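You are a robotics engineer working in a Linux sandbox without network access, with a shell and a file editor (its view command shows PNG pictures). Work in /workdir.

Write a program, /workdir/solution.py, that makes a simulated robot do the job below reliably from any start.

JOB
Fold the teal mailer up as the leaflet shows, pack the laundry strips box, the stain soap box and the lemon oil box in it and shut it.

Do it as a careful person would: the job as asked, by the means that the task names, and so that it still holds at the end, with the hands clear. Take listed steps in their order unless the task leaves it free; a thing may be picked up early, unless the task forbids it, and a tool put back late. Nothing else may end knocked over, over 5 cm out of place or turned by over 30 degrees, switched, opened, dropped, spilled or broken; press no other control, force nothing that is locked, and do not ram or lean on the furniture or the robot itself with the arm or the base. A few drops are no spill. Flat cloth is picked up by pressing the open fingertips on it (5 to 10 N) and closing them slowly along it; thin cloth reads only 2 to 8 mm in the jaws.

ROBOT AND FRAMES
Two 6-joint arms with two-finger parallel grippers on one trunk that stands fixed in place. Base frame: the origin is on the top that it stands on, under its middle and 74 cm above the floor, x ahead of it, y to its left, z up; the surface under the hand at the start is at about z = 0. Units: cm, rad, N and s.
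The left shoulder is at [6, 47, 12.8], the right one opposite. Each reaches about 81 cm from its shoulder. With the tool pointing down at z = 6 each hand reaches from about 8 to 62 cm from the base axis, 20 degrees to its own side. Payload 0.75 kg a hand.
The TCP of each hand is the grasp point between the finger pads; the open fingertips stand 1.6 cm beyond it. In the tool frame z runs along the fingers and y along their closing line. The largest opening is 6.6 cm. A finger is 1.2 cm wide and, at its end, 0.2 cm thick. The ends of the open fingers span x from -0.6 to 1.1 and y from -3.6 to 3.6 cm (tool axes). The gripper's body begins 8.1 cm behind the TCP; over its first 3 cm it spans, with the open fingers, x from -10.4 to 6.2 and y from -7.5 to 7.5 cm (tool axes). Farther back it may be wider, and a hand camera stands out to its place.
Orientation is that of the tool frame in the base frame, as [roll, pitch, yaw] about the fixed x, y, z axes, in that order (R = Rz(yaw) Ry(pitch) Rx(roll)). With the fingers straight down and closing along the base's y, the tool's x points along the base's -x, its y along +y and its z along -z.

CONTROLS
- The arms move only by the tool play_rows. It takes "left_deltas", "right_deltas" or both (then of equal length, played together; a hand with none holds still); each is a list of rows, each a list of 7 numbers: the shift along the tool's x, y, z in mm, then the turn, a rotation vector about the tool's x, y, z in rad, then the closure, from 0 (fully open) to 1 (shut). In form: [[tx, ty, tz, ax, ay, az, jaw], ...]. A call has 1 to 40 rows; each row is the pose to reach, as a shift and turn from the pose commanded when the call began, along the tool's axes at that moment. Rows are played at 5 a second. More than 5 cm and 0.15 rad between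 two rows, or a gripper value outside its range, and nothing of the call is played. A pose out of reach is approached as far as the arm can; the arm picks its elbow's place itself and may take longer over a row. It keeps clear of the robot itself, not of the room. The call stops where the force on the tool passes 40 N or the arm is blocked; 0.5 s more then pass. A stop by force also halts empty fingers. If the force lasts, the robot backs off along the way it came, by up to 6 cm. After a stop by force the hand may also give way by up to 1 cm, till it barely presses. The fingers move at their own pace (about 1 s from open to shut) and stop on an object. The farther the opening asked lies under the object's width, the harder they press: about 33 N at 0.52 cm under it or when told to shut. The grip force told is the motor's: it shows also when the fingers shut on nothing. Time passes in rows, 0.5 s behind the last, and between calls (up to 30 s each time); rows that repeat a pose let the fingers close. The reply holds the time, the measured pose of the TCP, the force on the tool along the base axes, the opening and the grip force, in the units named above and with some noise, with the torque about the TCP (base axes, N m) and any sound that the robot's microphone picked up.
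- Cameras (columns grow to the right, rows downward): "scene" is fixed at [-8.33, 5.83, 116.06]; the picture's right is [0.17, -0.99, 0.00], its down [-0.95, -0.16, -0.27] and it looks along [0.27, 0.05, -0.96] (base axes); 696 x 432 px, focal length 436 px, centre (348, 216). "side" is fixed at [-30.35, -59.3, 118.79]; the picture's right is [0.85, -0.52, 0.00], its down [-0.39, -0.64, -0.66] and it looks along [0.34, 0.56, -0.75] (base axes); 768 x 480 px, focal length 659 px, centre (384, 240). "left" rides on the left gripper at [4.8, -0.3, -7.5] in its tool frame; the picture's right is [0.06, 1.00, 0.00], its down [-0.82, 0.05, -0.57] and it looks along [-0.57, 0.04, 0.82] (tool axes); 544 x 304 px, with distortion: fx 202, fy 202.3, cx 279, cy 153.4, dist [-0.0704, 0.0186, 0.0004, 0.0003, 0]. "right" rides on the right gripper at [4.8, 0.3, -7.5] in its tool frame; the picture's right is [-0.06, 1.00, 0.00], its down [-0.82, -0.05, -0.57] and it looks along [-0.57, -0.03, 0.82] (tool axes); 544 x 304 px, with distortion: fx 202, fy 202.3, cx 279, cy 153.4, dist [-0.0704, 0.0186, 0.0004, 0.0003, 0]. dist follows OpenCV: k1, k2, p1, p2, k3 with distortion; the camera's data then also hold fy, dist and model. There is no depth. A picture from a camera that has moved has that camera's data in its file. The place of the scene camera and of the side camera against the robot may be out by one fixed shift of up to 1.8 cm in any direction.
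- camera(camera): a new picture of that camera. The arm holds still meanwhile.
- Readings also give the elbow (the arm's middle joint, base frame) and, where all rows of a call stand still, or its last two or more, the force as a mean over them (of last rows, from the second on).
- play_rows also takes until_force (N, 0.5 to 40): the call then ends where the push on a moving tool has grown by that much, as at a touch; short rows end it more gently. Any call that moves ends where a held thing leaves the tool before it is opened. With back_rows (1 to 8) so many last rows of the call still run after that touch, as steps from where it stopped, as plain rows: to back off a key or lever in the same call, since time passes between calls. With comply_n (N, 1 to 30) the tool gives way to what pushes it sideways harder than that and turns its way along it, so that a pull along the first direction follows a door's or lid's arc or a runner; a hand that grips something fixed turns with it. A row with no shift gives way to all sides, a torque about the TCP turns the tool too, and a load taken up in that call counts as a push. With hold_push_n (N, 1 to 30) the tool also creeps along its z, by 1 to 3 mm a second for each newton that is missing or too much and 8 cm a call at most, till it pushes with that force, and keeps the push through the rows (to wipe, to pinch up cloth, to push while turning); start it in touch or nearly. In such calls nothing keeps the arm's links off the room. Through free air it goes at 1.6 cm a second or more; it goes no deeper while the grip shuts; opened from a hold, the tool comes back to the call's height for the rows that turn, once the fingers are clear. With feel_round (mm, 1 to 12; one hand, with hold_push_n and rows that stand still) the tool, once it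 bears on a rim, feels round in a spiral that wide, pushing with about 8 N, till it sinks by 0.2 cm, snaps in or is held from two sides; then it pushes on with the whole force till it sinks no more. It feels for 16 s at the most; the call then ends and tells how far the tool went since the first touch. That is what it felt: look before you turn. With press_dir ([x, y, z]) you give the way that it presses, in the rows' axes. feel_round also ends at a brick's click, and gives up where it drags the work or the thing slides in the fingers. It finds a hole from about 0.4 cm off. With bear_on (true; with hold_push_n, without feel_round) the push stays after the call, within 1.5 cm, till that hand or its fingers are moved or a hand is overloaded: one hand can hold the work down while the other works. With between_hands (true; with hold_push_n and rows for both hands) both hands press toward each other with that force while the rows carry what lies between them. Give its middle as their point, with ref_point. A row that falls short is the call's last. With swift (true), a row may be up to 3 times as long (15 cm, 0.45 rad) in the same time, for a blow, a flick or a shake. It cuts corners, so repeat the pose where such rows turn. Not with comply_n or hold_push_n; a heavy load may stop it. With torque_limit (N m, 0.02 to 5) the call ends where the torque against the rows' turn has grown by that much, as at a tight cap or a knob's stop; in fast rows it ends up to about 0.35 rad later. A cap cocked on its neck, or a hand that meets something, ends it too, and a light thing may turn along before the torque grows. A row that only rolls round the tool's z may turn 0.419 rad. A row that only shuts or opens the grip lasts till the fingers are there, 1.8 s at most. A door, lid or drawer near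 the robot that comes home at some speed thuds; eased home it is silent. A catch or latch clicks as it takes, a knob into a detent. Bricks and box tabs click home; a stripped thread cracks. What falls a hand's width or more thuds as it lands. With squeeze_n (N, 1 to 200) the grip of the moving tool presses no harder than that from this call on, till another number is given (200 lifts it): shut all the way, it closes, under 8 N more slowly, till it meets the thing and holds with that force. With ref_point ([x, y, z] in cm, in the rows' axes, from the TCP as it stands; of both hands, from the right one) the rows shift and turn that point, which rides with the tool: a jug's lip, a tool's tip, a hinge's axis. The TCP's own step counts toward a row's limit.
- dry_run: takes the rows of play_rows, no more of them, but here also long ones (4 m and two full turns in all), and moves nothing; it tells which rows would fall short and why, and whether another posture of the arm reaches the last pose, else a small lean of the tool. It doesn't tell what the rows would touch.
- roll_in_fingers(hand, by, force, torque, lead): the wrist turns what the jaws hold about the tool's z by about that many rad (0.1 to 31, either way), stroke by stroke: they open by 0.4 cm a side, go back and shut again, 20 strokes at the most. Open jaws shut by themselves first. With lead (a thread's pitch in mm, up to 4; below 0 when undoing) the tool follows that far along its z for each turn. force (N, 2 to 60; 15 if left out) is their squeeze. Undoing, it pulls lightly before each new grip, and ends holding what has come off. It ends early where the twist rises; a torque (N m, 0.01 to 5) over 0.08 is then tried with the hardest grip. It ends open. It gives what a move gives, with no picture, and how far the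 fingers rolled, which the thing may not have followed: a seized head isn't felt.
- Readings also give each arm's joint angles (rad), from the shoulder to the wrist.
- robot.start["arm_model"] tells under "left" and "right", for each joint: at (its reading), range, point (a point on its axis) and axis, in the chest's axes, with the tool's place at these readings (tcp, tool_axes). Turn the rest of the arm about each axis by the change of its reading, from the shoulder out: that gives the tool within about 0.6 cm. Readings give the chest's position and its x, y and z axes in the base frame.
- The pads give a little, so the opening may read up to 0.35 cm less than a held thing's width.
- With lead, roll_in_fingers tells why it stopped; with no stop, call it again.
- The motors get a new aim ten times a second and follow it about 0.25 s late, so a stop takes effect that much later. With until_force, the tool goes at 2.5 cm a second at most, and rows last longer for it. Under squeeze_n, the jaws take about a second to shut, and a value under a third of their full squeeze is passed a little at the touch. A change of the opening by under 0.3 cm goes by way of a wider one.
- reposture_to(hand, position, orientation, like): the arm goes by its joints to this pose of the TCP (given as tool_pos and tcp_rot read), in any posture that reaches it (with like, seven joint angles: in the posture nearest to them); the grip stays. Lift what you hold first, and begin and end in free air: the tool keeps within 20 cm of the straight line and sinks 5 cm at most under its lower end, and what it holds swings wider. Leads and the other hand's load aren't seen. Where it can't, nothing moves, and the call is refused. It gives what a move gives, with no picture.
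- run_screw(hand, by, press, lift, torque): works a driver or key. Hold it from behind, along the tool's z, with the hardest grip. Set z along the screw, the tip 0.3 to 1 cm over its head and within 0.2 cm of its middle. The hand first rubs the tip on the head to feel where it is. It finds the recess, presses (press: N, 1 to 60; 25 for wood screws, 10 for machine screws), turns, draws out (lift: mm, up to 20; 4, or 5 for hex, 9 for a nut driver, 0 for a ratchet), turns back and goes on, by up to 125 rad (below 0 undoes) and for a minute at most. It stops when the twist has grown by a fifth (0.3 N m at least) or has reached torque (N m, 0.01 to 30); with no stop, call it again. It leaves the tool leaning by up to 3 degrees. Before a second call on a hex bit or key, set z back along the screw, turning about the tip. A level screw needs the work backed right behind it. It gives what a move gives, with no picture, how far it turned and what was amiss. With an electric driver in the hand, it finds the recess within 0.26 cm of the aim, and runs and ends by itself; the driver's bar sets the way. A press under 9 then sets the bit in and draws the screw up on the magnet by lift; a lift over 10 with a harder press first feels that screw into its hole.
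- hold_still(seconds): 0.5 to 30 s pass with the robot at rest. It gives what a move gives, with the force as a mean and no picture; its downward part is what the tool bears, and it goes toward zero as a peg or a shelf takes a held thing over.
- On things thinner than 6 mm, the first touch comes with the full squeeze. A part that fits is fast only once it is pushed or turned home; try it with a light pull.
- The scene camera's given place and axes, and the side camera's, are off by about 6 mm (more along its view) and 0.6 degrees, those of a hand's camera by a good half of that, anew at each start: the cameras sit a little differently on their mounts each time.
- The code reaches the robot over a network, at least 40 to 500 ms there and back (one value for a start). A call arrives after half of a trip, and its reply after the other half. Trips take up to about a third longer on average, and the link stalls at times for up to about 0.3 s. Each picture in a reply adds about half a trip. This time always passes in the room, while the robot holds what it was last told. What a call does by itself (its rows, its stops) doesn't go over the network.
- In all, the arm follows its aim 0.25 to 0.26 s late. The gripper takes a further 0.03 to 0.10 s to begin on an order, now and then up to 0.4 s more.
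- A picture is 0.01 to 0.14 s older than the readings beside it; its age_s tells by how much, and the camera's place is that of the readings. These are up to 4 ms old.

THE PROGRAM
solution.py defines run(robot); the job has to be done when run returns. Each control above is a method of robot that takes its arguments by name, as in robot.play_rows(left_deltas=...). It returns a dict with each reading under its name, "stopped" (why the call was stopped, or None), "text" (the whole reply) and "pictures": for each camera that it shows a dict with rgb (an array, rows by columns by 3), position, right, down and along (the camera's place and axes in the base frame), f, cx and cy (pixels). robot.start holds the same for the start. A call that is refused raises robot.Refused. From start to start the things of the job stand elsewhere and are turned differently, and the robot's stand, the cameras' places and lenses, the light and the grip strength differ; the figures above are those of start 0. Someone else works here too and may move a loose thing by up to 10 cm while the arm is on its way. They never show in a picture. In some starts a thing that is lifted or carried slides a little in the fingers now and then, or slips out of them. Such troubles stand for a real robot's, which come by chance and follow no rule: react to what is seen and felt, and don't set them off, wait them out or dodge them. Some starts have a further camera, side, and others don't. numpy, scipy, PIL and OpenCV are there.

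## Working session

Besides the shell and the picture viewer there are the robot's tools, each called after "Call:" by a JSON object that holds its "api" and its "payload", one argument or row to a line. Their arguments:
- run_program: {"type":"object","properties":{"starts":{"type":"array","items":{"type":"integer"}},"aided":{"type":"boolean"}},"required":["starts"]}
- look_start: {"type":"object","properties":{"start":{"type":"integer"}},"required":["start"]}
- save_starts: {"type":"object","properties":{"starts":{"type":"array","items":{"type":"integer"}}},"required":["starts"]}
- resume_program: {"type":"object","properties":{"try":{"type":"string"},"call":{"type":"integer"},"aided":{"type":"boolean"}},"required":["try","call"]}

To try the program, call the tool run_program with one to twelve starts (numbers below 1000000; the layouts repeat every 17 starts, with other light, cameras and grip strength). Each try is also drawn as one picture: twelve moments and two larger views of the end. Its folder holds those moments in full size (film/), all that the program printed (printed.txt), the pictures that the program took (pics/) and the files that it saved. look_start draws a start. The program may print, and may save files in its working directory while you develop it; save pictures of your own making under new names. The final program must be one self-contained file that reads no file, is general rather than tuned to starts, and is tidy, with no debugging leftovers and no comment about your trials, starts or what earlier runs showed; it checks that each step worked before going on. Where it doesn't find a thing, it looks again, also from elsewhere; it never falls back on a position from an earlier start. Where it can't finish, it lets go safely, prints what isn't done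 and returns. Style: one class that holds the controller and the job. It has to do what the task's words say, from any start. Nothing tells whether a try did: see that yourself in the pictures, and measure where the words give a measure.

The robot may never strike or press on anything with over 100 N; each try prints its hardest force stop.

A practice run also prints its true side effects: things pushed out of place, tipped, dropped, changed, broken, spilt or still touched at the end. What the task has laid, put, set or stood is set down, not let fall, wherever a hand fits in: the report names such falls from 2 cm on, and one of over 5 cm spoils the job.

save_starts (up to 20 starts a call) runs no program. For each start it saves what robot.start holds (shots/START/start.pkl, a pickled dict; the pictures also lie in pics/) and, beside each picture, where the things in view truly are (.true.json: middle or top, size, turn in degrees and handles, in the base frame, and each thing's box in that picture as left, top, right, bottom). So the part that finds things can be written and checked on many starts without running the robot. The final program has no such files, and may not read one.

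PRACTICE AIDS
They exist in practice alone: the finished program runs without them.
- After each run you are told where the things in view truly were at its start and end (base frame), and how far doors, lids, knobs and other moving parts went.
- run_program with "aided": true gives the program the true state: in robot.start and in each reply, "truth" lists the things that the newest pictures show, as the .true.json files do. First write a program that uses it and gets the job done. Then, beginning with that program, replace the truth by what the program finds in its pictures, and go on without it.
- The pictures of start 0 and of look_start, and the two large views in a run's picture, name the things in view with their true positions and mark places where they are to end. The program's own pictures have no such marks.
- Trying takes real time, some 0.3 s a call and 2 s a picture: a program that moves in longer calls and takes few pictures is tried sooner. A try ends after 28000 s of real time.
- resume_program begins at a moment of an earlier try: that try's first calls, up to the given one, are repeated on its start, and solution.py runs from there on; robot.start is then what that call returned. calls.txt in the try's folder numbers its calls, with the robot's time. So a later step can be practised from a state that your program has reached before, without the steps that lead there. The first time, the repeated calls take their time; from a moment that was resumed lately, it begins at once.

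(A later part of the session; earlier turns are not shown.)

```bash
cd /workdir; cat src/e_fold.py
```

```text
    # -------------------------------------------------------------------------------- the folding

    def pursue(self, step, done, *unsure, tries=6, roam=True):
        """Repeats a step until the pictures show that it has taken, elsewhere too if it may `roam`."""
        self.failed_at = []
        for attempt in range(tries):
            try:
                step(attempt)
                self.let_go()
                self.look(*unsure)
            except self.snags as snag:
                print(f'Starting the step afresh: {snag}')
                self.let_go()
                self.look_again(*unsure)
            if done():
                self.failed_at = []
                return
            self.failed_at += [self.place] * roam
        raise RuntimeError(f'it did not take in {tries} tries')

    def survey(self):
        """Finds the blank, learns the robot's errors and the free room, and pulls the blank into the open."""
        self.scene_eye = self.find_blank()['stand'][0]
        self.ahead = 1 if sin(self.place[2]) < 0 else -1
        self.note_bare_table([self.shoot('scene')])
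        self.map_room(trusted=False)
        self.calibrate(3, (2.5, 1.8, 1.2, .7, .5))
        self.map_room()
        self.hand_at = dict(zip(SIDES, ('right', 'left')[::self.ahead]))
        self.pursue(lambda _: self.arrange(self.prising), lambda: self.plan(*self.prising(), .8)[0] is None)
        self.calibrate(4, (1.5, 1, .7, .5))
        view = self.shoot('scene')
        for name in BOXES:
            self.spot(name, [view], True)
        self.map_room()
        self.look()

    def prising(self):
        """Ways to pinch the flat front wall between its edge and its face and to tip it up.

        At first the hand leans, so that only its outer finger comes down, on the table beside the edge.
        """
        card, ways = self.card(), []
        tree = cKDTree(card)
        for side, u, flip in product(SIDES, (3, -3), SIDES):
            down = section(vec(u, -HALF_V, 0), V, flip)(vec(-FRONT_WALL - .6, 0), 85, WIDE, 1)
            arc = [swung(down, PANELS['front'][1], U, -angle) for angle in range(0, 61, 12)]
            ways.append(self.way(side, [[moved(down, 9 * UP)], [down], arc], tree))
        return ways, [], card

    def bear(self, hand, path, push):
        """Runs a path pressing down; gives the push to ask for next, so that about 28 N are truly felt."""
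        self.work(hand, path, push=push)
        return np.clip(push + .7 * (28 - self.reading[hand + '_force'][2]), 16, 42)

    def span_front(self, hand, down, squeeze):
        """Pinches the flat front wall with the inner finger close to the crease, where it hinders least.

        The outer finger nudges the edge; then the hand rocks on it till the wrist feels the inner one bear.
        Gives the pose of the pinch and its push.
        """
        def torque():
            return self.reading[hand + '_wrist_torque'] @ slope(self.place[2], 0)

        self.work(hand, [moved(down, .7 * UP)], step=2)
        pose = moved(down, self.bear_down(hand, down, 4))
        self.work(hand, [moved(pose, .05 * UP), moved(pose, (0, 1.3, .05))], step=.2)
        pose = moved(pose, V * (self.unplaced(forward(hand, self.joints(hand))[0]) - pose[0]))
        push = self.bear(hand, [pose], self.bear(hand, [pose], 20))
        toe, leaning = pose[0] + WIDE / 2 * vec(0, *outside(85)), torque()
        for tilt in np.arange(1, 6, .3):
            grip = swung(pose, toe, U, -tilt)
            push = self.bear(hand, [grip], push)
            if torque() > leaning + .9:
                break
        self.jaws(hand, 5, squeeze)
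        if self.width(hand) < 6:
            raise InterruptedError('the front wall was not pinched')
        return moved(grip, opening=5.), push

    def prise_front(self):
        """The flat blank offers no grip until its front wall stands off the table."""
        def step(attempt):
            (hand, (_, (down,), _), *_), = self.set_up(self.prising)
            grip, push = self.span_front(hand, down, (23, 27, 20, 30)[attempt % 4])
            hinge = vec(0, grip[0][1] - self.width(hand) / 2 + FRONT_WALL, MID)
            arc = [swung(grip, hinge, U, -angle) for angle in (1, 2, 3, 4.5, *range(6, 58, 3))]
            for first, last in pairwise((0, 2, 4, 6, 8, 10, 13, 17, 22)):
                push = self.bear(hand, arc[first:last], push)
                if self.width(hand) < 5.1 and last < 13:
                    raise InterruptedError('the front wall slipped from the fingers')
            self.work(hand, [moved(pose, .1 * UP) for pose in arc[:11:-1]])
            self.angle['front'] = 23.
            self.jaws(hand, WIDE)

        self.pursue(step, lambda: self.angle['front'] > 12, self.between('front', 0, 50), tries=8)

    def swinging(self):
        """Ways to swing the base up over the held lid by its front wall, which creases the back wall."""
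        hinge, swings = PANELS['back'][1], np.linspace(0, 130, 24)
        bends = np.interp(swings, (0, 60, 95, 130), (max(self.angle['front'], 46), 20, -10, -30))
        flat = self.card({'back': 0})
        clouds = [flat]
        for swing, bend in zip(swings[::2], bends[::2]):
            moving = self.card({'front': bend}, ['back', 'lid', 'tuck', *product(('wing', 'back ear'), SIDES)])
            clouds.append(hinge + (moving - hinge) @ turn(U, swing))
        shape, tree, ways = np.concatenate(clouds), cKDTree(flat), []
        for side, u, flip, slant in product(SIDES, (2.5, -2.5, 5, -5), SIDES, (0, 15, 30, -15, -30)):
            at = partial(section(vec(u, -HALF_V, 0), V, flip), slant=side * slant)
            stages, entry = self.scoop(at, self.angle['front'])
            ways.append(self.way(side, stages + [
                [swung(at(on_wall(bend, 4.1), bend), hinge, U, -swing) for swing, bend in zip(swings, bends)],
                [at(on_wall(angle, 4.1), angle) for angle in np.linspace(entry, 128, 18)]], tree,
                abs(slant) / 300 + abs(u) / 25))
        return ways, self.presses([(side, 5 * side, v) for side in SIDES for v in (19, 23)], shape), shape

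    def raise_back(self):
        def step(_):
            ajar = self.angle['back'] > 8            # pressing the lid down would then tip the base up
            (hand, (_, scoop, swing, fold), *_), hold = self.set_up(self.swinging, 0 if ajar else 12)
            self.work(hand, scoop)
            self.pinch(hand)
            if ajar:
                self.take_hold(hold, 12)
            self.work(hand, swing + swing[:11:-1])
            self.withdraw(hold.hand, 16)
            self.angle['back'], self.known['lid'] = 50., 2.
            self.work(hand, swing[12::-1] + fold + fold[:4:-1])
            self.angle['front'] = 63.

        self.pursue(step, lambda: self.angle['back'] > 35, self.between('back', 0, 75), self.between('front', 0, 90))

    def flattening(self, top):
        """Ways to push the front wall far inward with shut fingers, while the other hand holds the base."""
        first, card, ways = self.angle['front'] - 22, self.card(), []
        tree = cKDTree(self.card(without=['front', *product(['front ear'], SIDES)]))
        for side, slant in product(SIDES, (20, 10)):
            pose = section(vec(side * 2.2, -HALF_V, 0), V, -side)
            arc = [pose(on_wall(angle, np.interp(angle, (90, 125), (4.8, 5.6)), .3), np.clip(angle - 30, 48, 85),
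                        slant=side * slant) for angle in np.r_[np.linspace(first, 132, 14), np.linspace(135, top, 18)]]
            ways.append(self.way(side, [[moved(arc[0], (0, -3, 7))], [moved(arc[0], -2 * V)], arc], tree,
                                 (20 - slant) / 200))
        shape = np.concatenate([card] + [self.card({'front': angle}) for angle in (90, 120, 150)])
        return ways, self.presses([(side, 7 * side, 2.8) for side in SIDES], shape), card

    def raise_front(self):
        """Card springs back, so the wall is folded far over until it rests upright."""
        def step(attempt):
            (hand, (_, near, arc), *_), _ = self.set_up(lambda: self.flattening(174 + 3 * (attempt % 2)), 16)
            self.work(hand, near + arc)
            self.work(hand, arc[:13:-3] + arc[13:3:-1] + [moved(arc[4], (0, -2, 2))])
            self.angle['front'] = 85.

        self.pursue(step, lambda: self.angle['front'] > 83, self.between('front', 40, 105),
                    *(self.between(('front ear', side), -55, 15) for side in SIDES))

    def sweeping(self, end, side, top):
        """Ways to sweep a corner ear round its crease with shut fingers."""
        sign, wall = (1, self.angle['back']) if end == 'back' else (-1, min(self.angle['front'], 78))
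        up, inward = vec(0, sign * cos(wall), sin(wall)), vec(0, -sign * sin(wall), cos(wall))
        centre = vec(side * EAR_HINGE, sign * HALF_V, MID) + 3.2 * up
        card, ways = cKDTree(self.card(without=[(end + ' ear', side)])), []
        for flip in SIDES:
            arc = []
            for angle in np.linspace(-25 if end == 'back' else -65, top, 23):
                if end == 'back':
                    fingers = -slope(90 - side * (90 + np.interp(angle, (45, top), (-5, 65))),
                                     np.interp(angle, (10, 65, top), (38, 60, 52)))
                    camera = -UP
                else:
                    fingers = vec(-.2 * side, np.interp(angle, (60, top), (.35, 0)), -1)
                    camera = vec(.3 * side, 1, 0)
                arc.append((centre + 4.2 * (side * cos(angle) * U + sin(angle) * inward),
                            tool(fingers, flip * camera), 0.))
            away = [*arc[:-9:-1], moved(arc[-8], 3 * side * U), moved(arc[-8], (6 * side, 0, 3))]
            ways.append(self.way(side, [[moved(arc[0], 3 * UP, back=7)], [moved(arc[0], back=4)] + arc + away],
                                 card, (flip < 0) / 10))
        if -side in self.latched:
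            return ways, self.wall_holds([-side]), self.card()
        return ways, self.front_holds([-side], 7, self.angle['front'], 92 if sign > 0 else wall), self.card()

    def fold_ear(self, end, side):
        ear = end + ' ear', side

        def step(attempt):
            work, hold = self.set_up(lambda: self.sweeping(end, side, 170 + 3 * min(attempt, 3)))
            self.work(work.hand, work.stages[1], step=1.2)
            self.work(hold.hand, hold.stages[-1][-1:])
            self.angle[ear] = 83.

        self.pursue(step, lambda: self.angle[ear] > 68, self.between(ear, -55, 110))

    def rolling(self, side):
        """Ways to raise a side wall and to roll its inner wall over the ears, down to the slots.

        A wall that is still straight is raised from below; one that has a roof is straddled.
        """
        pose = section(vec(side * HALF_U, -1.3, 0), -side * U, side)
        walls = list(product(('outer', 'top', 'inner'), [side]))
        raised, bent = self.angle[walls[0]], self.angle[walls[1]] + self.angle[walls[2]]

        def lifting(outer):
            rolled = np.interp(outer, (15, 40), (0, 10))
            steep = max(outer + rolled, 64)
            point = (on_inner_wall(outer, rolled / 2, rolled, INNER_WALL) + .25 * outside(steep)
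                     - np.interp(outer, (15, 45, 88), (2.6, 2.8, 4.2)) * along(steep))
            return pose(point, 40, np.interp(outer, (45, 88), (0, 5.5)), -1)

        def straddling(outer, rolled):
            point = .17 * outside(outer + rolled) + on_inner_wall(
                outer, np.interp(rolled, (12, 110, 150, 165, 180), (6, 104, 100, 85, 65)), rolled,
                np.interp(rolled, (30, 100, 125, 150), (2.5, 3.8, 3.8, 5.7)))
            across = point - np.minimum(on_wall(outer, 5.75, .2), (np.inf, point[1]))
            elevation = max(40, atan2(*across))
            return pose(point, elevation, max(length(across), 5.5 * (rolled <= 50)), -1,
                        -side * np.interp(elevation, (40, 65), (0, 25)))

        if bent < 55:
            rise = [lifting(outer) for outer in np.linspace(max(24, raised - 8), 88, 16)]
            stages, bent = [[moved(rise[0], (4 * side, 0, 5))], [moved(rise[0], 3.5 * side * U), rise[0]]], 12
        else:
            rise = [straddling(outer, bent) for outer in np.linspace(raised, 90, 10)]
            wide = moved(rise[0], opening=WIDE)
            stages = [[moved(wide, back=8)], [wide]]
        stages += [rise, [straddling(90, rolled) for rolled in np.linspace(bent, 180, int(31 - bent / 6))]]
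        holds = self.wall_holds([-side]) if -side in self.latched else self.ear_holds(-side)
        return ([self.way(side, stages, cKDTree(self.card({'back': 91}, walls)))], holds,
                np.r_[self.card(), self.card({'back': 91})])

    def fold_side(self, side):
        """Tilts the mailer to get a finger under the side, rolls it in and drags its tabs home."""
        walls = list(product(('outer', 'top', 'inner'), [side]))
        finished = {(name, side): angle for name, angle in FINISHED.items()}

        def step(attempt):
            for end in ('back', 'front') if self.angle[walls[0]] < 20 else ():
                if self.angle[end + ' ear', side] < 62:
                    self.fold_ear(end, side)
            (hand, (_, under, rise, roll), *_), hold = self.set_up(lambda: self.rolling(side), 6)
            self.angle['back'] = max(self.angle['back'], 80)
            self.glance()
            held = self.pose(hold.hand)
            pivot, axis = placed(vec(-side * 10.4, 0, 0)[None], self.place)[0], turn(UP, self.place[2]) @ V
            tilts = [swung(held, pivot, axis, -side * tilt) for tilt in range(0, 13, 2)]
            if self.angle[walls[0]] < 25:
                self.follow(hold.hand, tilts, 6)
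                self.work(hand, under)
                self.follow(hold.hand, tilts[::-1], 6)
            else:
                self.work(hand, under)
            self.clicked = False
            self.work(hand, rise)
            if hold.stages[3]:
                self.work(hold.hand, hold.stages[3][:1], push=6)
            self.work(hand, roll)
            for squeeze, easing in ((8, 0), (11, 0), (14, 0), (11, 1), (14, 2)):
                if self.clicked:
                    break
                if easing and hold.stages[3]:        # the back wall may be jamming the inner wall's edge
                    self.work(hold.hand, [hold.stages[3][easing]], push=6)
                self.work(hand, [moved(roll[-1], (.5 + squeeze / 20) * UP, opening=1.3)], step=.4)
                self.jaws(hand, 0, squeeze=squeeze)
                self.work(hand, [moved(roll[-1], -.3 * UP, opening=0.)], push=1.4 * squeeze, step=.2)
            self.work(hand, [moved(roll[-1], opening=1.4)])
            self.jaws(hand, 3)
            self.angle.update(finished)

        loose = [dict(zip(walls, angles)) for angles in product(range(0, 91, 6), (5, 36, 50, 80), (0, 20, 45, 66))]
        self.pursue(step, lambda: self.clicked and self.angle[walls[0]] > 80, [dict(zip(walls, FINISHED.values()))] + loose,
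                    self.between('back', 40, 96))
        self.latched.append(side)
        self.known.update(finished)
        self.angle.update(finished)

    def on_lid(self, angle, pose, pushed=0.):
        """A pose on the lid of the flat blank, carried along to where the lid is at this angle.

        The back wall has some play, which is taken up as far as the lid is `pushed` forward (0 to 1).
        """
        angles = {**self.angle, 'lid': angle, 'back': pushed * 91 + (1 - pushed) * self.angle['back']}
        rotation, shift = (part[NAMES.index('lid')] for part in panel_frames(angles))
        return rotation @ pose[0] + shift, rotation @ pose[1], pose[2]

    @staticmethod
    def leaning():
        """Options for the upright back wall and lid, which work on the flaps bends forward."""
        return [{'back': back, 'lid': lid} for back, lid in product(range(83, 92, 2), range(0, 19, 2))]

    def twisting(self, top):
        """Ways to pinch the tuck flap from the side and to twist it over its crease."""
        card, ways, hinge = cKDTree(self.card(without=['tuck'])), [], PANELS['tuck'][1]
        for side, flip in product(SIDES, SIDES):
            flat = hinge + (5.8 * side, 3.3, 0), tool(vec(-side * cos(40), -sin(40), 0), flip * V), 0.
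            grip, *arc = (self.on_lid(self.angle['lid'], swung(flat, hinge, U, angle))
                          for angle in np.linspace(self.angle['tuck'], top, 19))
            ways.append(self.pinches(side, grip, card, arc, (flip < 0) / 10))
        return ways, self.wall_holds(SIDES, [{'tuck': angle} for angle in np.linspace(0, top, 10)]), self.card()

    def crease_tuck(self):
        def step(attempt):
            work, _ = self.set_up(lambda: self.twisting(130 + 5 * min(attempt, 4)))
            _, near, arc, _ = work.stages
            self.work(work.hand, near, step=2)
            self.pinch(work.hand)
            self.work(work.hand, arc, push=4)
            self.work(work.hand, arc[:9:-1])
            self.angle['tuck'] = 65.

        del self.known['lid']
        self.pursue(step, lambda: self.angle['tuck'] > 55, self.between('tuck', -10, 95), self.leaning())

    def clamping(self, side):
        """Ways to fold a wing flat against the lid, with one finger behind the lid.

        A flat wing is pushed from behind, and at first the lid gives way with it.
        """
        pose, arc = section(vec(side * WING_HINGE, LID_HINGE + 6, 0), -side * U, side), []
        flat = self.angle['wing', side] < 40
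        for angle in np.linspace(-20, 180, 26):
            point = on_wall(angle, np.interp(angle, (45, 90, 150), (4.3, 4, 4.2)), .17)
            elevation = np.interp(angle, (10, 80), (-40, 0))
            opening = max(np.interp(angle, (20, 80, 115, 165), (0, WIDE, 6.2, 0)), (point[1] + .02) / cos(elevation))
            arc.append(self.on_lid(self.angle['lid'] + flat * np.interp(angle, (0, 25, 60, 90), (0, 4, 3, 0)),
                                   pose(point, elevation, opening, -1, 20 * side), flat * np.clip(angle / 15, 0, 1)))
        card = self.card(without=[('wing', side)])
        way = self.way(side, [[moved(arc[0], back=7)], arc], cKDTree(card))
        return [way], self.wall_holds([-side]), self.card()

    def crease_wing(self, side):
        """Clamped for a moment, a wing springs back to where it clears both the side wall and the boxes."""
        clamped = False

        def step(_):
            nonlocal clamped
            (hand, (_, arc), *_), _ = self.set_up(lambda: self.clamping(side), 10)
            self.work(hand, arc[:-4])
            self.work(hand, arc[-4:] + arc[-1:] * 3)
            clamped = self.width(hand) > .55
            self.jaws(hand, WIDE)
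            self.angle['wing', side] = 94. if clamped else 15.

        self.pursue(step, lambda: clamped and self.angle['wing', side] > 80, self.between(('wing', side), -10, 115),
                    self.between('tuck', 35, 85), self.leaning())

    def closing(self, top=122):
        """Ways to straddle the edge between lid and tuck flap, to bend the flap in and to bring the lid down.

        The fingers bear far from the edge, so that the flap's spring doesn't push the mailer away.
        A lid whose flap is behind the front wall already is only pressed down.
        """
        lid, tuck, card, ways = self.angle['lid'], self.angle['tuck'], self.card(), []
        tree = cKDTree(self.card(without=['lid', 'tuck', *product(['wing'], SIDES)]))
        for side, flip, slant in product(SIDES, SIDES, (20, 8)):
            pose = section(vec(0, TUCK_HINGE, 0), -V, flip)

            def at(lid, tuck, share=0):
                """The hand tips over on the lid until, at a share of 1, it is off the flap."""
                on_lid = vec(np.interp(tuck, (50, 90, 120), (2, 3.7, 5.7)), -.02)
                across = on_lid - on_wall(tuck, 4.3, .17)
                return self.on_lid(lid, pose(on_lid, (1 - share) * atan2(*-across) - share * 88,
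                                             min(WIDE, length(across) + 3 * share), 1, -side * slant),
                                   np.interp(lid, (70, 88), (0, 1)))

            wide, bent = moved(at(lid, tuck), opening=WIDE), np.interp(lid, (0, 55), (10, 52))
            if lid < 61:
                lower = ([wide] + [at(*angles) for angles in np.linspace((lid, tuck), (bent, top), 10)]
                         + [at(angle, top) for angle in np.linspace(bent, 68, 14)]
                         + [at(68 + 9 * share, top, share) for share in np.linspace(0, 1, 8)])
            else:
                lower = [at(angle, top, 1) for angle in np.linspace(min(lid - 8, 70), 77, 5)]
            stages = [[moved(lower[0], back=8)], lower + [at(angle, top, 1) for angle in np.linspace(77, 92, 6)]]
            ways.append(self.way(side, stages, tree, (20 - slant) / 100 + (flip != side) / 10))
        return ways, [], card

    def shut_lid(self):
        """The lid is drawn forward, where the flap grips the front wall best, and held while its crease sets."""
        down = False

        def step(attempt):
            nonlocal down
            down = False
            (hand, (_, lower), *_), = self.set_up(self.closing)
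            self.work(hand, lower)
            for push in (14, 20, 26):
                if not down:
                    self.work(hand, [lower[-1], moved(lower[-1], -.4 * V)], push=push, step=.2)
                    down = forward(hand, self.joints(hand))[0][2] < self.pose(hand)[0][2] + .85
            self.call('hold_still', seconds=min(8 + 8 * attempt, 30) if down else 1)
            self.follow(hand, [moved(self.pose(hand), 2 * UP)], step=.3)
            self.angle.update({'back': 89., 'lid': 92. if down else 76., 'tuck': 88. if down else 100.})

        ajar = [{'back': 89., 'lid': lid, 'tuck': tuck} for lid, tuck in product(range(0, 62, 4), range(20, 80, 8))]
        tucked = [{'back': back, 'lid': tip - back, 'tuck': np.interp(tip - back, (68, 80, 95), (103, 97, 85))}
                  for back, tip in product((87.5, 91), range(152, 183, 3))]
        self.pursue(step, lambda: down and self.angle['back'] + self.angle['lid'] > 171, ajar + tucked, roam=False)
```

```bash
cd /workdir; cat src/d_plan.py; cat build.sh; cat tmp/ed.py; cat tmp/tl.py; cat tmp/hb.py
```

```text
    # --------------------------------------------------------- choosing where and how to do a step

    def way(self, side, stages, card, dislike=0., first=8):
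        """One way to do a step with the hand on that side, rated by its gap from `card` and the table.

        Its first stage is the pose at which the hand waits. Spheres before `first` may touch the card.
        """
        poses = dense(sum(stages, []), 3, 12)
        spheres = hand_spheres(*poses)
        gaps = np.minimum(card.query(spheres)[0], spheres[..., 2] + .6) - HAND_RADII
        return Way(self.hand_at[side], stages, poses, spheres, .7 + gaps[:, first:].min() / 2, dislike)

    def reach(self, way, places):
        """How comfortably a way can be run with the mailer at each of these places: 1 is ample."""
        points, rotations, _ = way.poses
        slack = np.concatenate([
            inverse(way.hand, placed(points, part), turn(UP, part[:, 2])[:, None] @ rotations)[1].min(-1).max(0)
            for part in np.array_split(places, len(places) // 400 + 1)])
        comfort = np.minimum(slack / 12, way.margin)
        good = comfort > -.5
        room = self.least_room(way.spheres.reshape(-1, 3), places[good], np.tile(HAND_RADII, len(points)))
        comfort[good] = np.minimum(comfort[good], .3 + room / 4)
        return comfort

    def swept(self, way, place, back=0):
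        """Centres of the arm's spheres all along a way, or along its way out if drawn `back`."""
        path = self.on_table([moved(pose, back=back) for pose in sum(way.stages, [])], place)
        return arm_spheres(way.hand, self.posture(way.hand, path)[0], dense(path)[2])[::2]

    def make_room(self, way, *paths):
        """Parks the other hand clear of a way, and of further paths in the base frame."""
        coming = [self.swept(way, self.place, back) for back in (0, 8)]
        coming += [arm_spheres(way.hand, self.posture(way.hand, path)[0], WIDE) for path in paths]
        self.park(OTHER[way.hand], np.concatenate(coming))

    def plan(self, works, holds, shape, reluctance, missed=()):
        """The best place for the mailer (None for where it is), working way and holding way.

        The flat blank can only be dragged, not turned, and has to lie where it can be gripped later.
        `missed` holds places to which it could not be slid.
        """
        flat = self.angle['front'] < 12
        yaws = [self.place[2]] if flat else -90 * self.ahead + np.arange(-45, 46, 15)
        places = vec(self.place, *product(6 + self.ahead * np.arange(10, 42, 2.5), np.arange(-35, 36, 2.5), yaws))
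        free = self.least_room(np.unique(np.rint(shape / CELL), axis=0) * CELL, places)
        keep = np.r_[True, free[1:] > min(0, free.max() - 2)]
        places, free = places[keep], free[keep]
        cost = np.r_[0, reluctance + .01 * length(wrap(places[1:] - self.place) * (1, 1, .2))]
        for place in self.failed_at:
            cost += .27 * (length(wrap(places - place) * (1, 1, .5)) < 10)
        for place in missed:
            cost[1:] += length(wrap(places[1:] - place) * (1, 1, .7)) < 10
        limit = np.minimum(1, .5 + free / 5)
        if flat:
            limit = np.minimum(limit, .1 + np.max([self.reach(way, places) for way in self.grips(20)], axis=0))
        comfort = np.minimum([self.reach(way, places) for way in works], limit)[:, None]
        cost = cost + vec(*(way.dislike for way in works))[:, None, None]
        if holds:
            apart = [[gap_between(work.spheres, hold.spheres, HAND_RADII) / 2 if work.hand != hold.hand else -9
                      for hold in holds] for work in works]
            comfort = np.minimum(np.minimum(comfort, [self.reach(way, places) for way in holds]),
                                 np.array(apart)[..., None])
            cost = cost + vec(*(way.dislike for way in holds))[:, None]
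        best, card = (-np.inf,), cKDTree(shape)
        for rank in np.argsort((cost - comfort).ravel())[:200]:
            work, hold, place = choice = np.unravel_index(rank, comfort.shape)
            if comfort[choice] - cost[choice] < best[0] + .03:
                break
            ways = [works[work]] + holds[hold:hold + 1]
            arms = [self.swept(way, places[place]) for way in ways]
            forearms = (np.concatenate(arms)[:, -5:] - places[place] * (1, 1, 0)) @ turn(UP, places[place, 2])
            exact = min(comfort[choice], (card.query(forearms)[0].min() - ARM_RADII[-1]) / 2,
                        gap_between(*arms, ARM_RADII) / 2 if holds else 1)
            best = max(best, (exact - cost[choice], exact, place, ways), key=lambda option: option[0])
        _, exact, place, ways = best
        if exact < -.3:
            raise RuntimeError('the hands have no room for it')
        return places[place] if place else None, ways, exact

    def arrange(self, make):
        """Slides the mailer to where a step can be done. `make` gives the ways and the card's shape."""
        missed = []
        for slides in range(8):
            station, ways, _ = self.plan(*make(), .3 + .1 * slides, missed)
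            if station is None:
                return ways
            before = self.place
            self.slide(station)
            if length(wrap(self.place - before) * (1, 1, .35)) < min(3, length(wrap(self.place - station) * (1, 1, .35))):
                missed.append(station)
        raise InterruptedError('the mailer does not stay where it is put')

    def set_up(self, make, push=8):
        """Readies the mailer and both hands for a step and takes hold, if with a push; gives the chosen ways."""
        work, *holds = ways = self.arrange(make)
        for way in ways:
            self.make_room(way)
        for way in ways[::-1]:
            self.approach(way.hand, self.on_table(sum(way.stages, [])))
        self.glance()
        for hold in holds if push else ():
            self.take_hold(hold, push)
        self.engaged.append(work.hand)
        return ways

    def take_hold(self, way, push):
        """Runs the second stage, pinches if the third is a pinch, and runs the third bearing down."""
        _, reach, bear = way.stages[:3]
        self.engaged.append(way.hand)
        self.work(way.hand, reach, step=2)
        if bear[0][2] < reach[-1][2]:
            self.pinch(way.hand)
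            self.work(way.hand, bear, push=push, step=.5)
        else:
            self.bear_down(way.hand, bear[-1], push)

    def bear_down(self, hand, touch, push):
        """Sets the fingertips down, then presses; tells how far above that pose they met the card."""
        self.work(hand, [moved(touch, .2 * UP)], step=.3)
        if self.reading[hand + '_force'][2] < 15:
            self.work(hand, [moved(touch, -.15 * UP)], step=.2)
            self.work(hand, [touch], push=push / 2)
        rise = UP * np.clip(forward(hand, self.joints(hand))[0][2] - touch[0][2], -.6, .6)
        self.work(hand, [moved(touch, rise)], push=push)
        return rise

    def pinch(self, hand):
        self.jaws(hand, 0)
        if self.width(hand) < .08:
            raise InterruptedError('the fingers closed on nothing')

    # -------------------------------------------------------------------- ways to hold the mailer

    def presses(self, spots, shape, trailing=None):
        """Ways to press on flat card with the shut fingertips; `spots` holds (side, u, v).

        Fingers that drag the card lean toward the azimuth `trailing`, or friction wedges the soft arm.
        """
        ways, card = [], cKDTree(shape[shape[:, 2] > 1.2])
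        for (side, u, v), lean, roll in product(spots, (0, 15, 30, 45), range(0, 360, 45)):
            azimuths = 90 - side * vec(90, 40, 140) if trailing is None else [trailing]
            for azimuth in azimuths[:3 if lean else 1]:
                touch = vec(u, v, 2 * MID), tool(-slope(azimuth, 90 - lean), slope(roll, 0)), 0.
                ways.append(self.way(side, [[moved(touch, UP, back=10)], [moved(touch, UP)], [touch]], card,
                                     lean / 400 if trailing is None else abs(lean - 32) / 40, 2))
        return sorted(ways, key=lambda way: way.dislike - min(way.margin, 1))[:160]

    def pinches(self, side, pose, card, onward=(), dislike=0., last=()):
        """The way to pinch card at this pose and go on from there, with a last stage for later."""
        stages = [[moved(pose, back=8, opening=3.5)], [moved(pose, opening=3.5)], [pose, *onward], list(last)]
        return self.way(side, stages, card, dislike, 4)

    @staticmethod
    def scoop(at, front):
        """Stages that get the fingers round the front wall, even a low one, and the angle it then has."""
        entry = max(front, 46)
        edge = on_wall(front, FRONT_WALL) - np.interp(front, (30, 46), (.4, 0)) * outside(entry)
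        depth = min(2.8, (edge[1] - 1.55) / sin(entry))
        return [[at(edge + 6 * along(entry) + (0, 2), entry, 3.2)],
                [at(edge + 1.5 * along(entry), entry, 3.2), at(edge - depth * along(entry), entry, 3.2),
                 at(on_wall(entry, 4.1), entry, np.interp(front, (30, 46), (1, 3.2)))]], entry

    def front_holds(self, sides, across, front, lowered=92, slants=(20, 0, 35)):
        """Ways to pinch the front wall; a raised one is held at `lowered` and left upright at the end."""
        card, ways = cKDTree(self.card(without=['front', *product(['front ear'], SIDES)])), []
        for side, flip, slant in product(sides, SIDES, slants):
            at = partial(section(vec(side * across, -HALF_V, 0), V, flip), slant=side * slant)
            stages, entry = self.scoop(at, front)
            first, held, last = (at(on_wall(angle, 4.1), angle)
                                 for angle in ((entry, lowered, 92) if entry > 70 else [entry] * 3))
            ways.append(self.way(side, stages + [[first, held], [last]], card, abs(slant - 20) / 400, 4))
        return ways

    def wall_holds(self, sides, coming=({},)):
        """Ways to pinch a finished side wall from above, clear of the card at the `coming` hinge angles."""
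        ways = []
        for side, flip, (v, slant) in product(sides, SIDES, ((-1.3, 25), (.5, 45), (-2, 10))):
            card = cKDTree(np.concatenate([self.card(angles, product(FINISHED, [side])) for angles in coming]))
            pose = section(vec(side * 9.95, v, 0), -side * U, flip)
            ways.append(self.pinches(side, pose(vec(0, 4.2), 90, slant=-side * slant), card))
        return ways

    def grips(self, front):
        """Ways to take the mailer firmly, so that it can be slid and turned."""
        if self.latched:
            return self.wall_holds(self.latched)
        return [way for across in (2.5, -2.5, 6, -5)
                for way in self.front_holds(SIDES, across, front, slants=(20, 0, 35, -28))]

    def ear_holds(self, side):
        """Ways to pinch a back ear, to stand the back wall upright with it, and to ease it off again."""
        card, ways = cKDTree(self.card(without=[('back ear', side)])), []
        for lean, flip in product((45, 30), SIDES):
            flat = (vec(side * 10.1, HALF_V + 4.2, MID + 3.4), tool(-slope(90, lean), -flip * UP), 0.)
            grip, *onward = (swung(flat, PANELS['back'][1], U, angle)
                             for angle in (*np.linspace(self.angle['back'], 82, 5), 90.5, 87, 83.5))
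            ways.append(self.pinches(side, grip, card, onward[:-3], (45 - lean) / 150 + (flip < 0) / 10, onward[-3:]))
        return ways

    # ------------------------------------------------------------------------- sliding the mailer

    def route(self, goal, turning):
        """Places from the present one to the goal, along which the card keeps off everything else."""
        outline = self.card()[:len(EDGE)][EDGE_IS_CUT]

        def rated(stops):
            places = np.concatenate([np.linspace(a, b, int(length((b - a) * (1, 1, .35)) / 1.2) + 2)[1:]
                                     for a, b in zip(stops, stops[1:])])
            points = placed(outline, places)
            by_robot = (length(points[..., None, :2] - FEET[:, :2]) < FEET[:, 2] + 5).any(-1)
            crowding = np.maximum(3.2 - self.room_at(points), 0) ** 2 * np.where(by_robot, .2, 3)
            return crowding.max(-1).sum() + length(np.diff(stops, axis=0) * (1, 1, .35)).sum(), stops, places

        best = rated(np.linspace(self.place, self.place + wrap(goal - self.place) * (1, 1, turning), 4))
        for spread in np.geomspace(1.5, .15, 250):
            shares = np.r_[0, self.random.uniform(0, 1, 2), 0]
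            change = np.outer(shares, spread * self.random.normal(0, (6, 6, 16 * turning)))
            best = min(best, rated(best[1] + change), key=lambda option: option[0])
        return np.r_[[self.place], best[2]]

    def farthest(self, ways, route):
        """The way of holding that gets farthest along a route, and that part of the route."""
        def rated(way):
            ends = [self.on_table([way.stages[0][0], way.stages[2][0]], place) for place in route]
            points, rotations = (np.array([[pose[part] for pose in end] for end in ends]) for part in (0, 1))
            slack = inverse(way.hand, points.swapaxes(0, 1), rotations.swapaxes(0, 1))[1].min(1)
            comfort = np.minimum(np.minimum.accumulate(slack, -1).max(0) / 12, self.reach(way, route))
            comfort = np.minimum.accumulate(np.minimum(comfort, 1))
            worth = np.where(comfort > .1, np.linspace(0, 2, len(route)), -9) + comfort - way.dislike
            return worth.max(), way, route[:np.argmax(worth) + 1]

        return max(map(rated, ways), key=lambda option: option[0])[1:]

    def slide(self, goal):
        """Slides the mailer toward the goal, as far as one hold of it allows, and looks where it is."""
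        route, push = [], 0
        if self.angle['front'] > 12:
            way, route = self.farthest(self.grips(self.angle['front']), self.route(goal, True))
        if len(route) < 2 and not self.latched:
            spots = [(side, u, v) for side in SIDES for u, v in ((0, 2), (6 * side, 2), (-6 * side, 2), (0, 19))]
            spots = [spot for spot in spots if spot[2] < HALF_V or self.angle['back'] < 5]
            heading = atan2(*self.unplaced(goal)[1::-1])
            (way, route), push = self.farthest(self.presses(spots, self.card(), heading), self.route(goal, False)), 9
        if len(route) < 2:
            raise RuntimeError('neither hand can slide the mailer')
        path = self.on_table(sum(way.stages, []))
        path += [self.on_table(way.stages[2][-1:], place)[0] for place in route[1:]]
        joints = self.posture(way.hand, path + [moved(path[-1], back=8)])[0]
        self.park(OTHER[way.hand], arm_spheres(way.hand, joints, WIDE))
        self.approach(way.hand, path)
        self.glance()
        self.take_hold(way, push)
        point, rotation, opening = self.pose(way.hand)
        grip = [(self.unplaced(point), turn(UP, -self.place[2]) @ rotation, opening)]
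        route = route + np.linspace(self.place - route[0], np.zeros(3), len(route))
        path = [self.on_table(grip, place)[0] for place in route]
        try:
            friction = .5 * push * unit(np.gradient([pose[0] for pose in path], axis=0))
            self.follow(way.hand, path, push, thrust=friction)
        finally:
            point, rotation = forward(way.hand, self.joints(way.hand))[:2]
            misses = [length(pose[0] - point) + 5 * abs(pose[1] - rotation).max() for pose in path]
            self.place = route[np.argmin(misses)]
        self.follow(way.hand, [moved(self.pose(way.hand), (point - self.pose(way.hand)[0]) * (1, 1, 0))], push / 2)
        self.withdraw(way.hand)
        self.look()
#!/bin/bash
cd /workdir; cat src/[a-f]_*.py > dev/job.py; python3 -m py_compile dev/job.py
import glob
def sub(old,new,count=1):
    hits=[p for p in sorted(glob.glob('/workdir/src/*.py')) if old in open(p).read()]
    assert len(hits)==1 and (count!=1 or open(hits[0]).read().count(old)==1),(len(hits),old[:80])
    s=open(hits[0]).read(); open(hits[0],'w').write(s.replace(old,new))
def method(name,new):
    """replace a whole method"""
    import re
    for p in sorted(glob.glob('/workdir/src/*.py')):
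        s=open(p).read(); m=re.search(r'(    @staticmethod\n)?    def '+name+r'\(.*?(?=\n    def |\n    @static|\n    # ---|\n\ndef |\Z)',s,re.S)
        if m: open(p,'w').write(s[:m.start()]+(new.strip('\n')+'\n' if new else '')+s[m.end()+(0 if new else 1):]); return
    raise KeyError(name)
import sys
for s in sys.argv[1:]:
    t=0;out=''
    for l in open(f'/workdir/runs/090_start{s}/calls.txt'):
        p=l.split()
        if not p[0].isdigit(): continue
        n,tt,c=int(p[0]),float(p[1]),p[3]
        out+= {'camera':'c','reposture_to':'R','hold_still':'H'}.get(c) or f' {tt-t:.1f}'
        if n%20==0: out+=f'[{n}]'
        t=tt
    i=out.index('[340]'); print(s,out[i:i+1250],'\n')
import sys,pickle,glob,re; sys.path.insert(0,'/workdir/dev')
from job import *
np.set_printoptions(precision=2,suppress=True,linewidth=220)
for run in sorted(sum([glob.glob(f'/workdir/runs/{a}*') for a in sys.argv[1:]],[])):
    try: _,_,calls=pickle.load(open(run+'/records.pkl','rb'))
    except Exception: continue
    L=open(run+'/log.txt').read()
    st={int(m.group(2)):int(m.group(1)) for m in re.finditer(r'(\d+) == (\d+)',L)}
    if 8 not in st: continue
    h='right' if run.endswith(('35',)) else 'left'
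    cs=[c for c in calls if st[8]<c['n']<st.get(9,9999)]
    def tr(c,k): return {x['name'][12:]:x for x in c['reading']['truth'] if 'teal' in x['name']}.get(k,{})
    ri=next((i for i,c in enumerate(cs) if (tr(c,'right inner wall').get('now') or 0)>80),None)
    if ri is None: continue
    pl=[c for c in cs[:ri+3] if c['control']=='play_rows'][-10:]
    print(run.split('/')[-1])
    R0=None
    for c in pl:
        r=c['reading']; q=np.degrees(np.delete(r[h+'_joint angles'],2))*JOINT_SIGN[h]+c['errors'][ERRORS_OF[h]][:6]; M=turn(UP,c['place'][2]); P,R=forward(h,q)[:2]; A,RA=forward(h,c['aim'][h])[:2]
        R=M.T@R
        if R0 is None: R0=R
        rv=Rotation.from_matrix(R@R0.T).as_rotvec(degrees=True)
        if c is pl[0] or c is pl[-4] or c is pl[-3] or c is pl[-1] or c is pl[-5]:
            print('  ',c['n'],((P-c['place']*(1,1,0))@M).round(2),'err',((P-A)@M).round(2),'rot',rv.round(1),'F',(vec(*r[h+'_force'])@M).round(),'g',r[h+'_gripper_force'],'B',tr(c,'back wall').get('now'),'lid',tr(c,'lid').get('now'),'est',round(c['angle']['back'],1) if 'angle' in c else '', 't',tr(c,'right wall top').get('now'),'i',tr(c,'right inner wall').get('now'))
```

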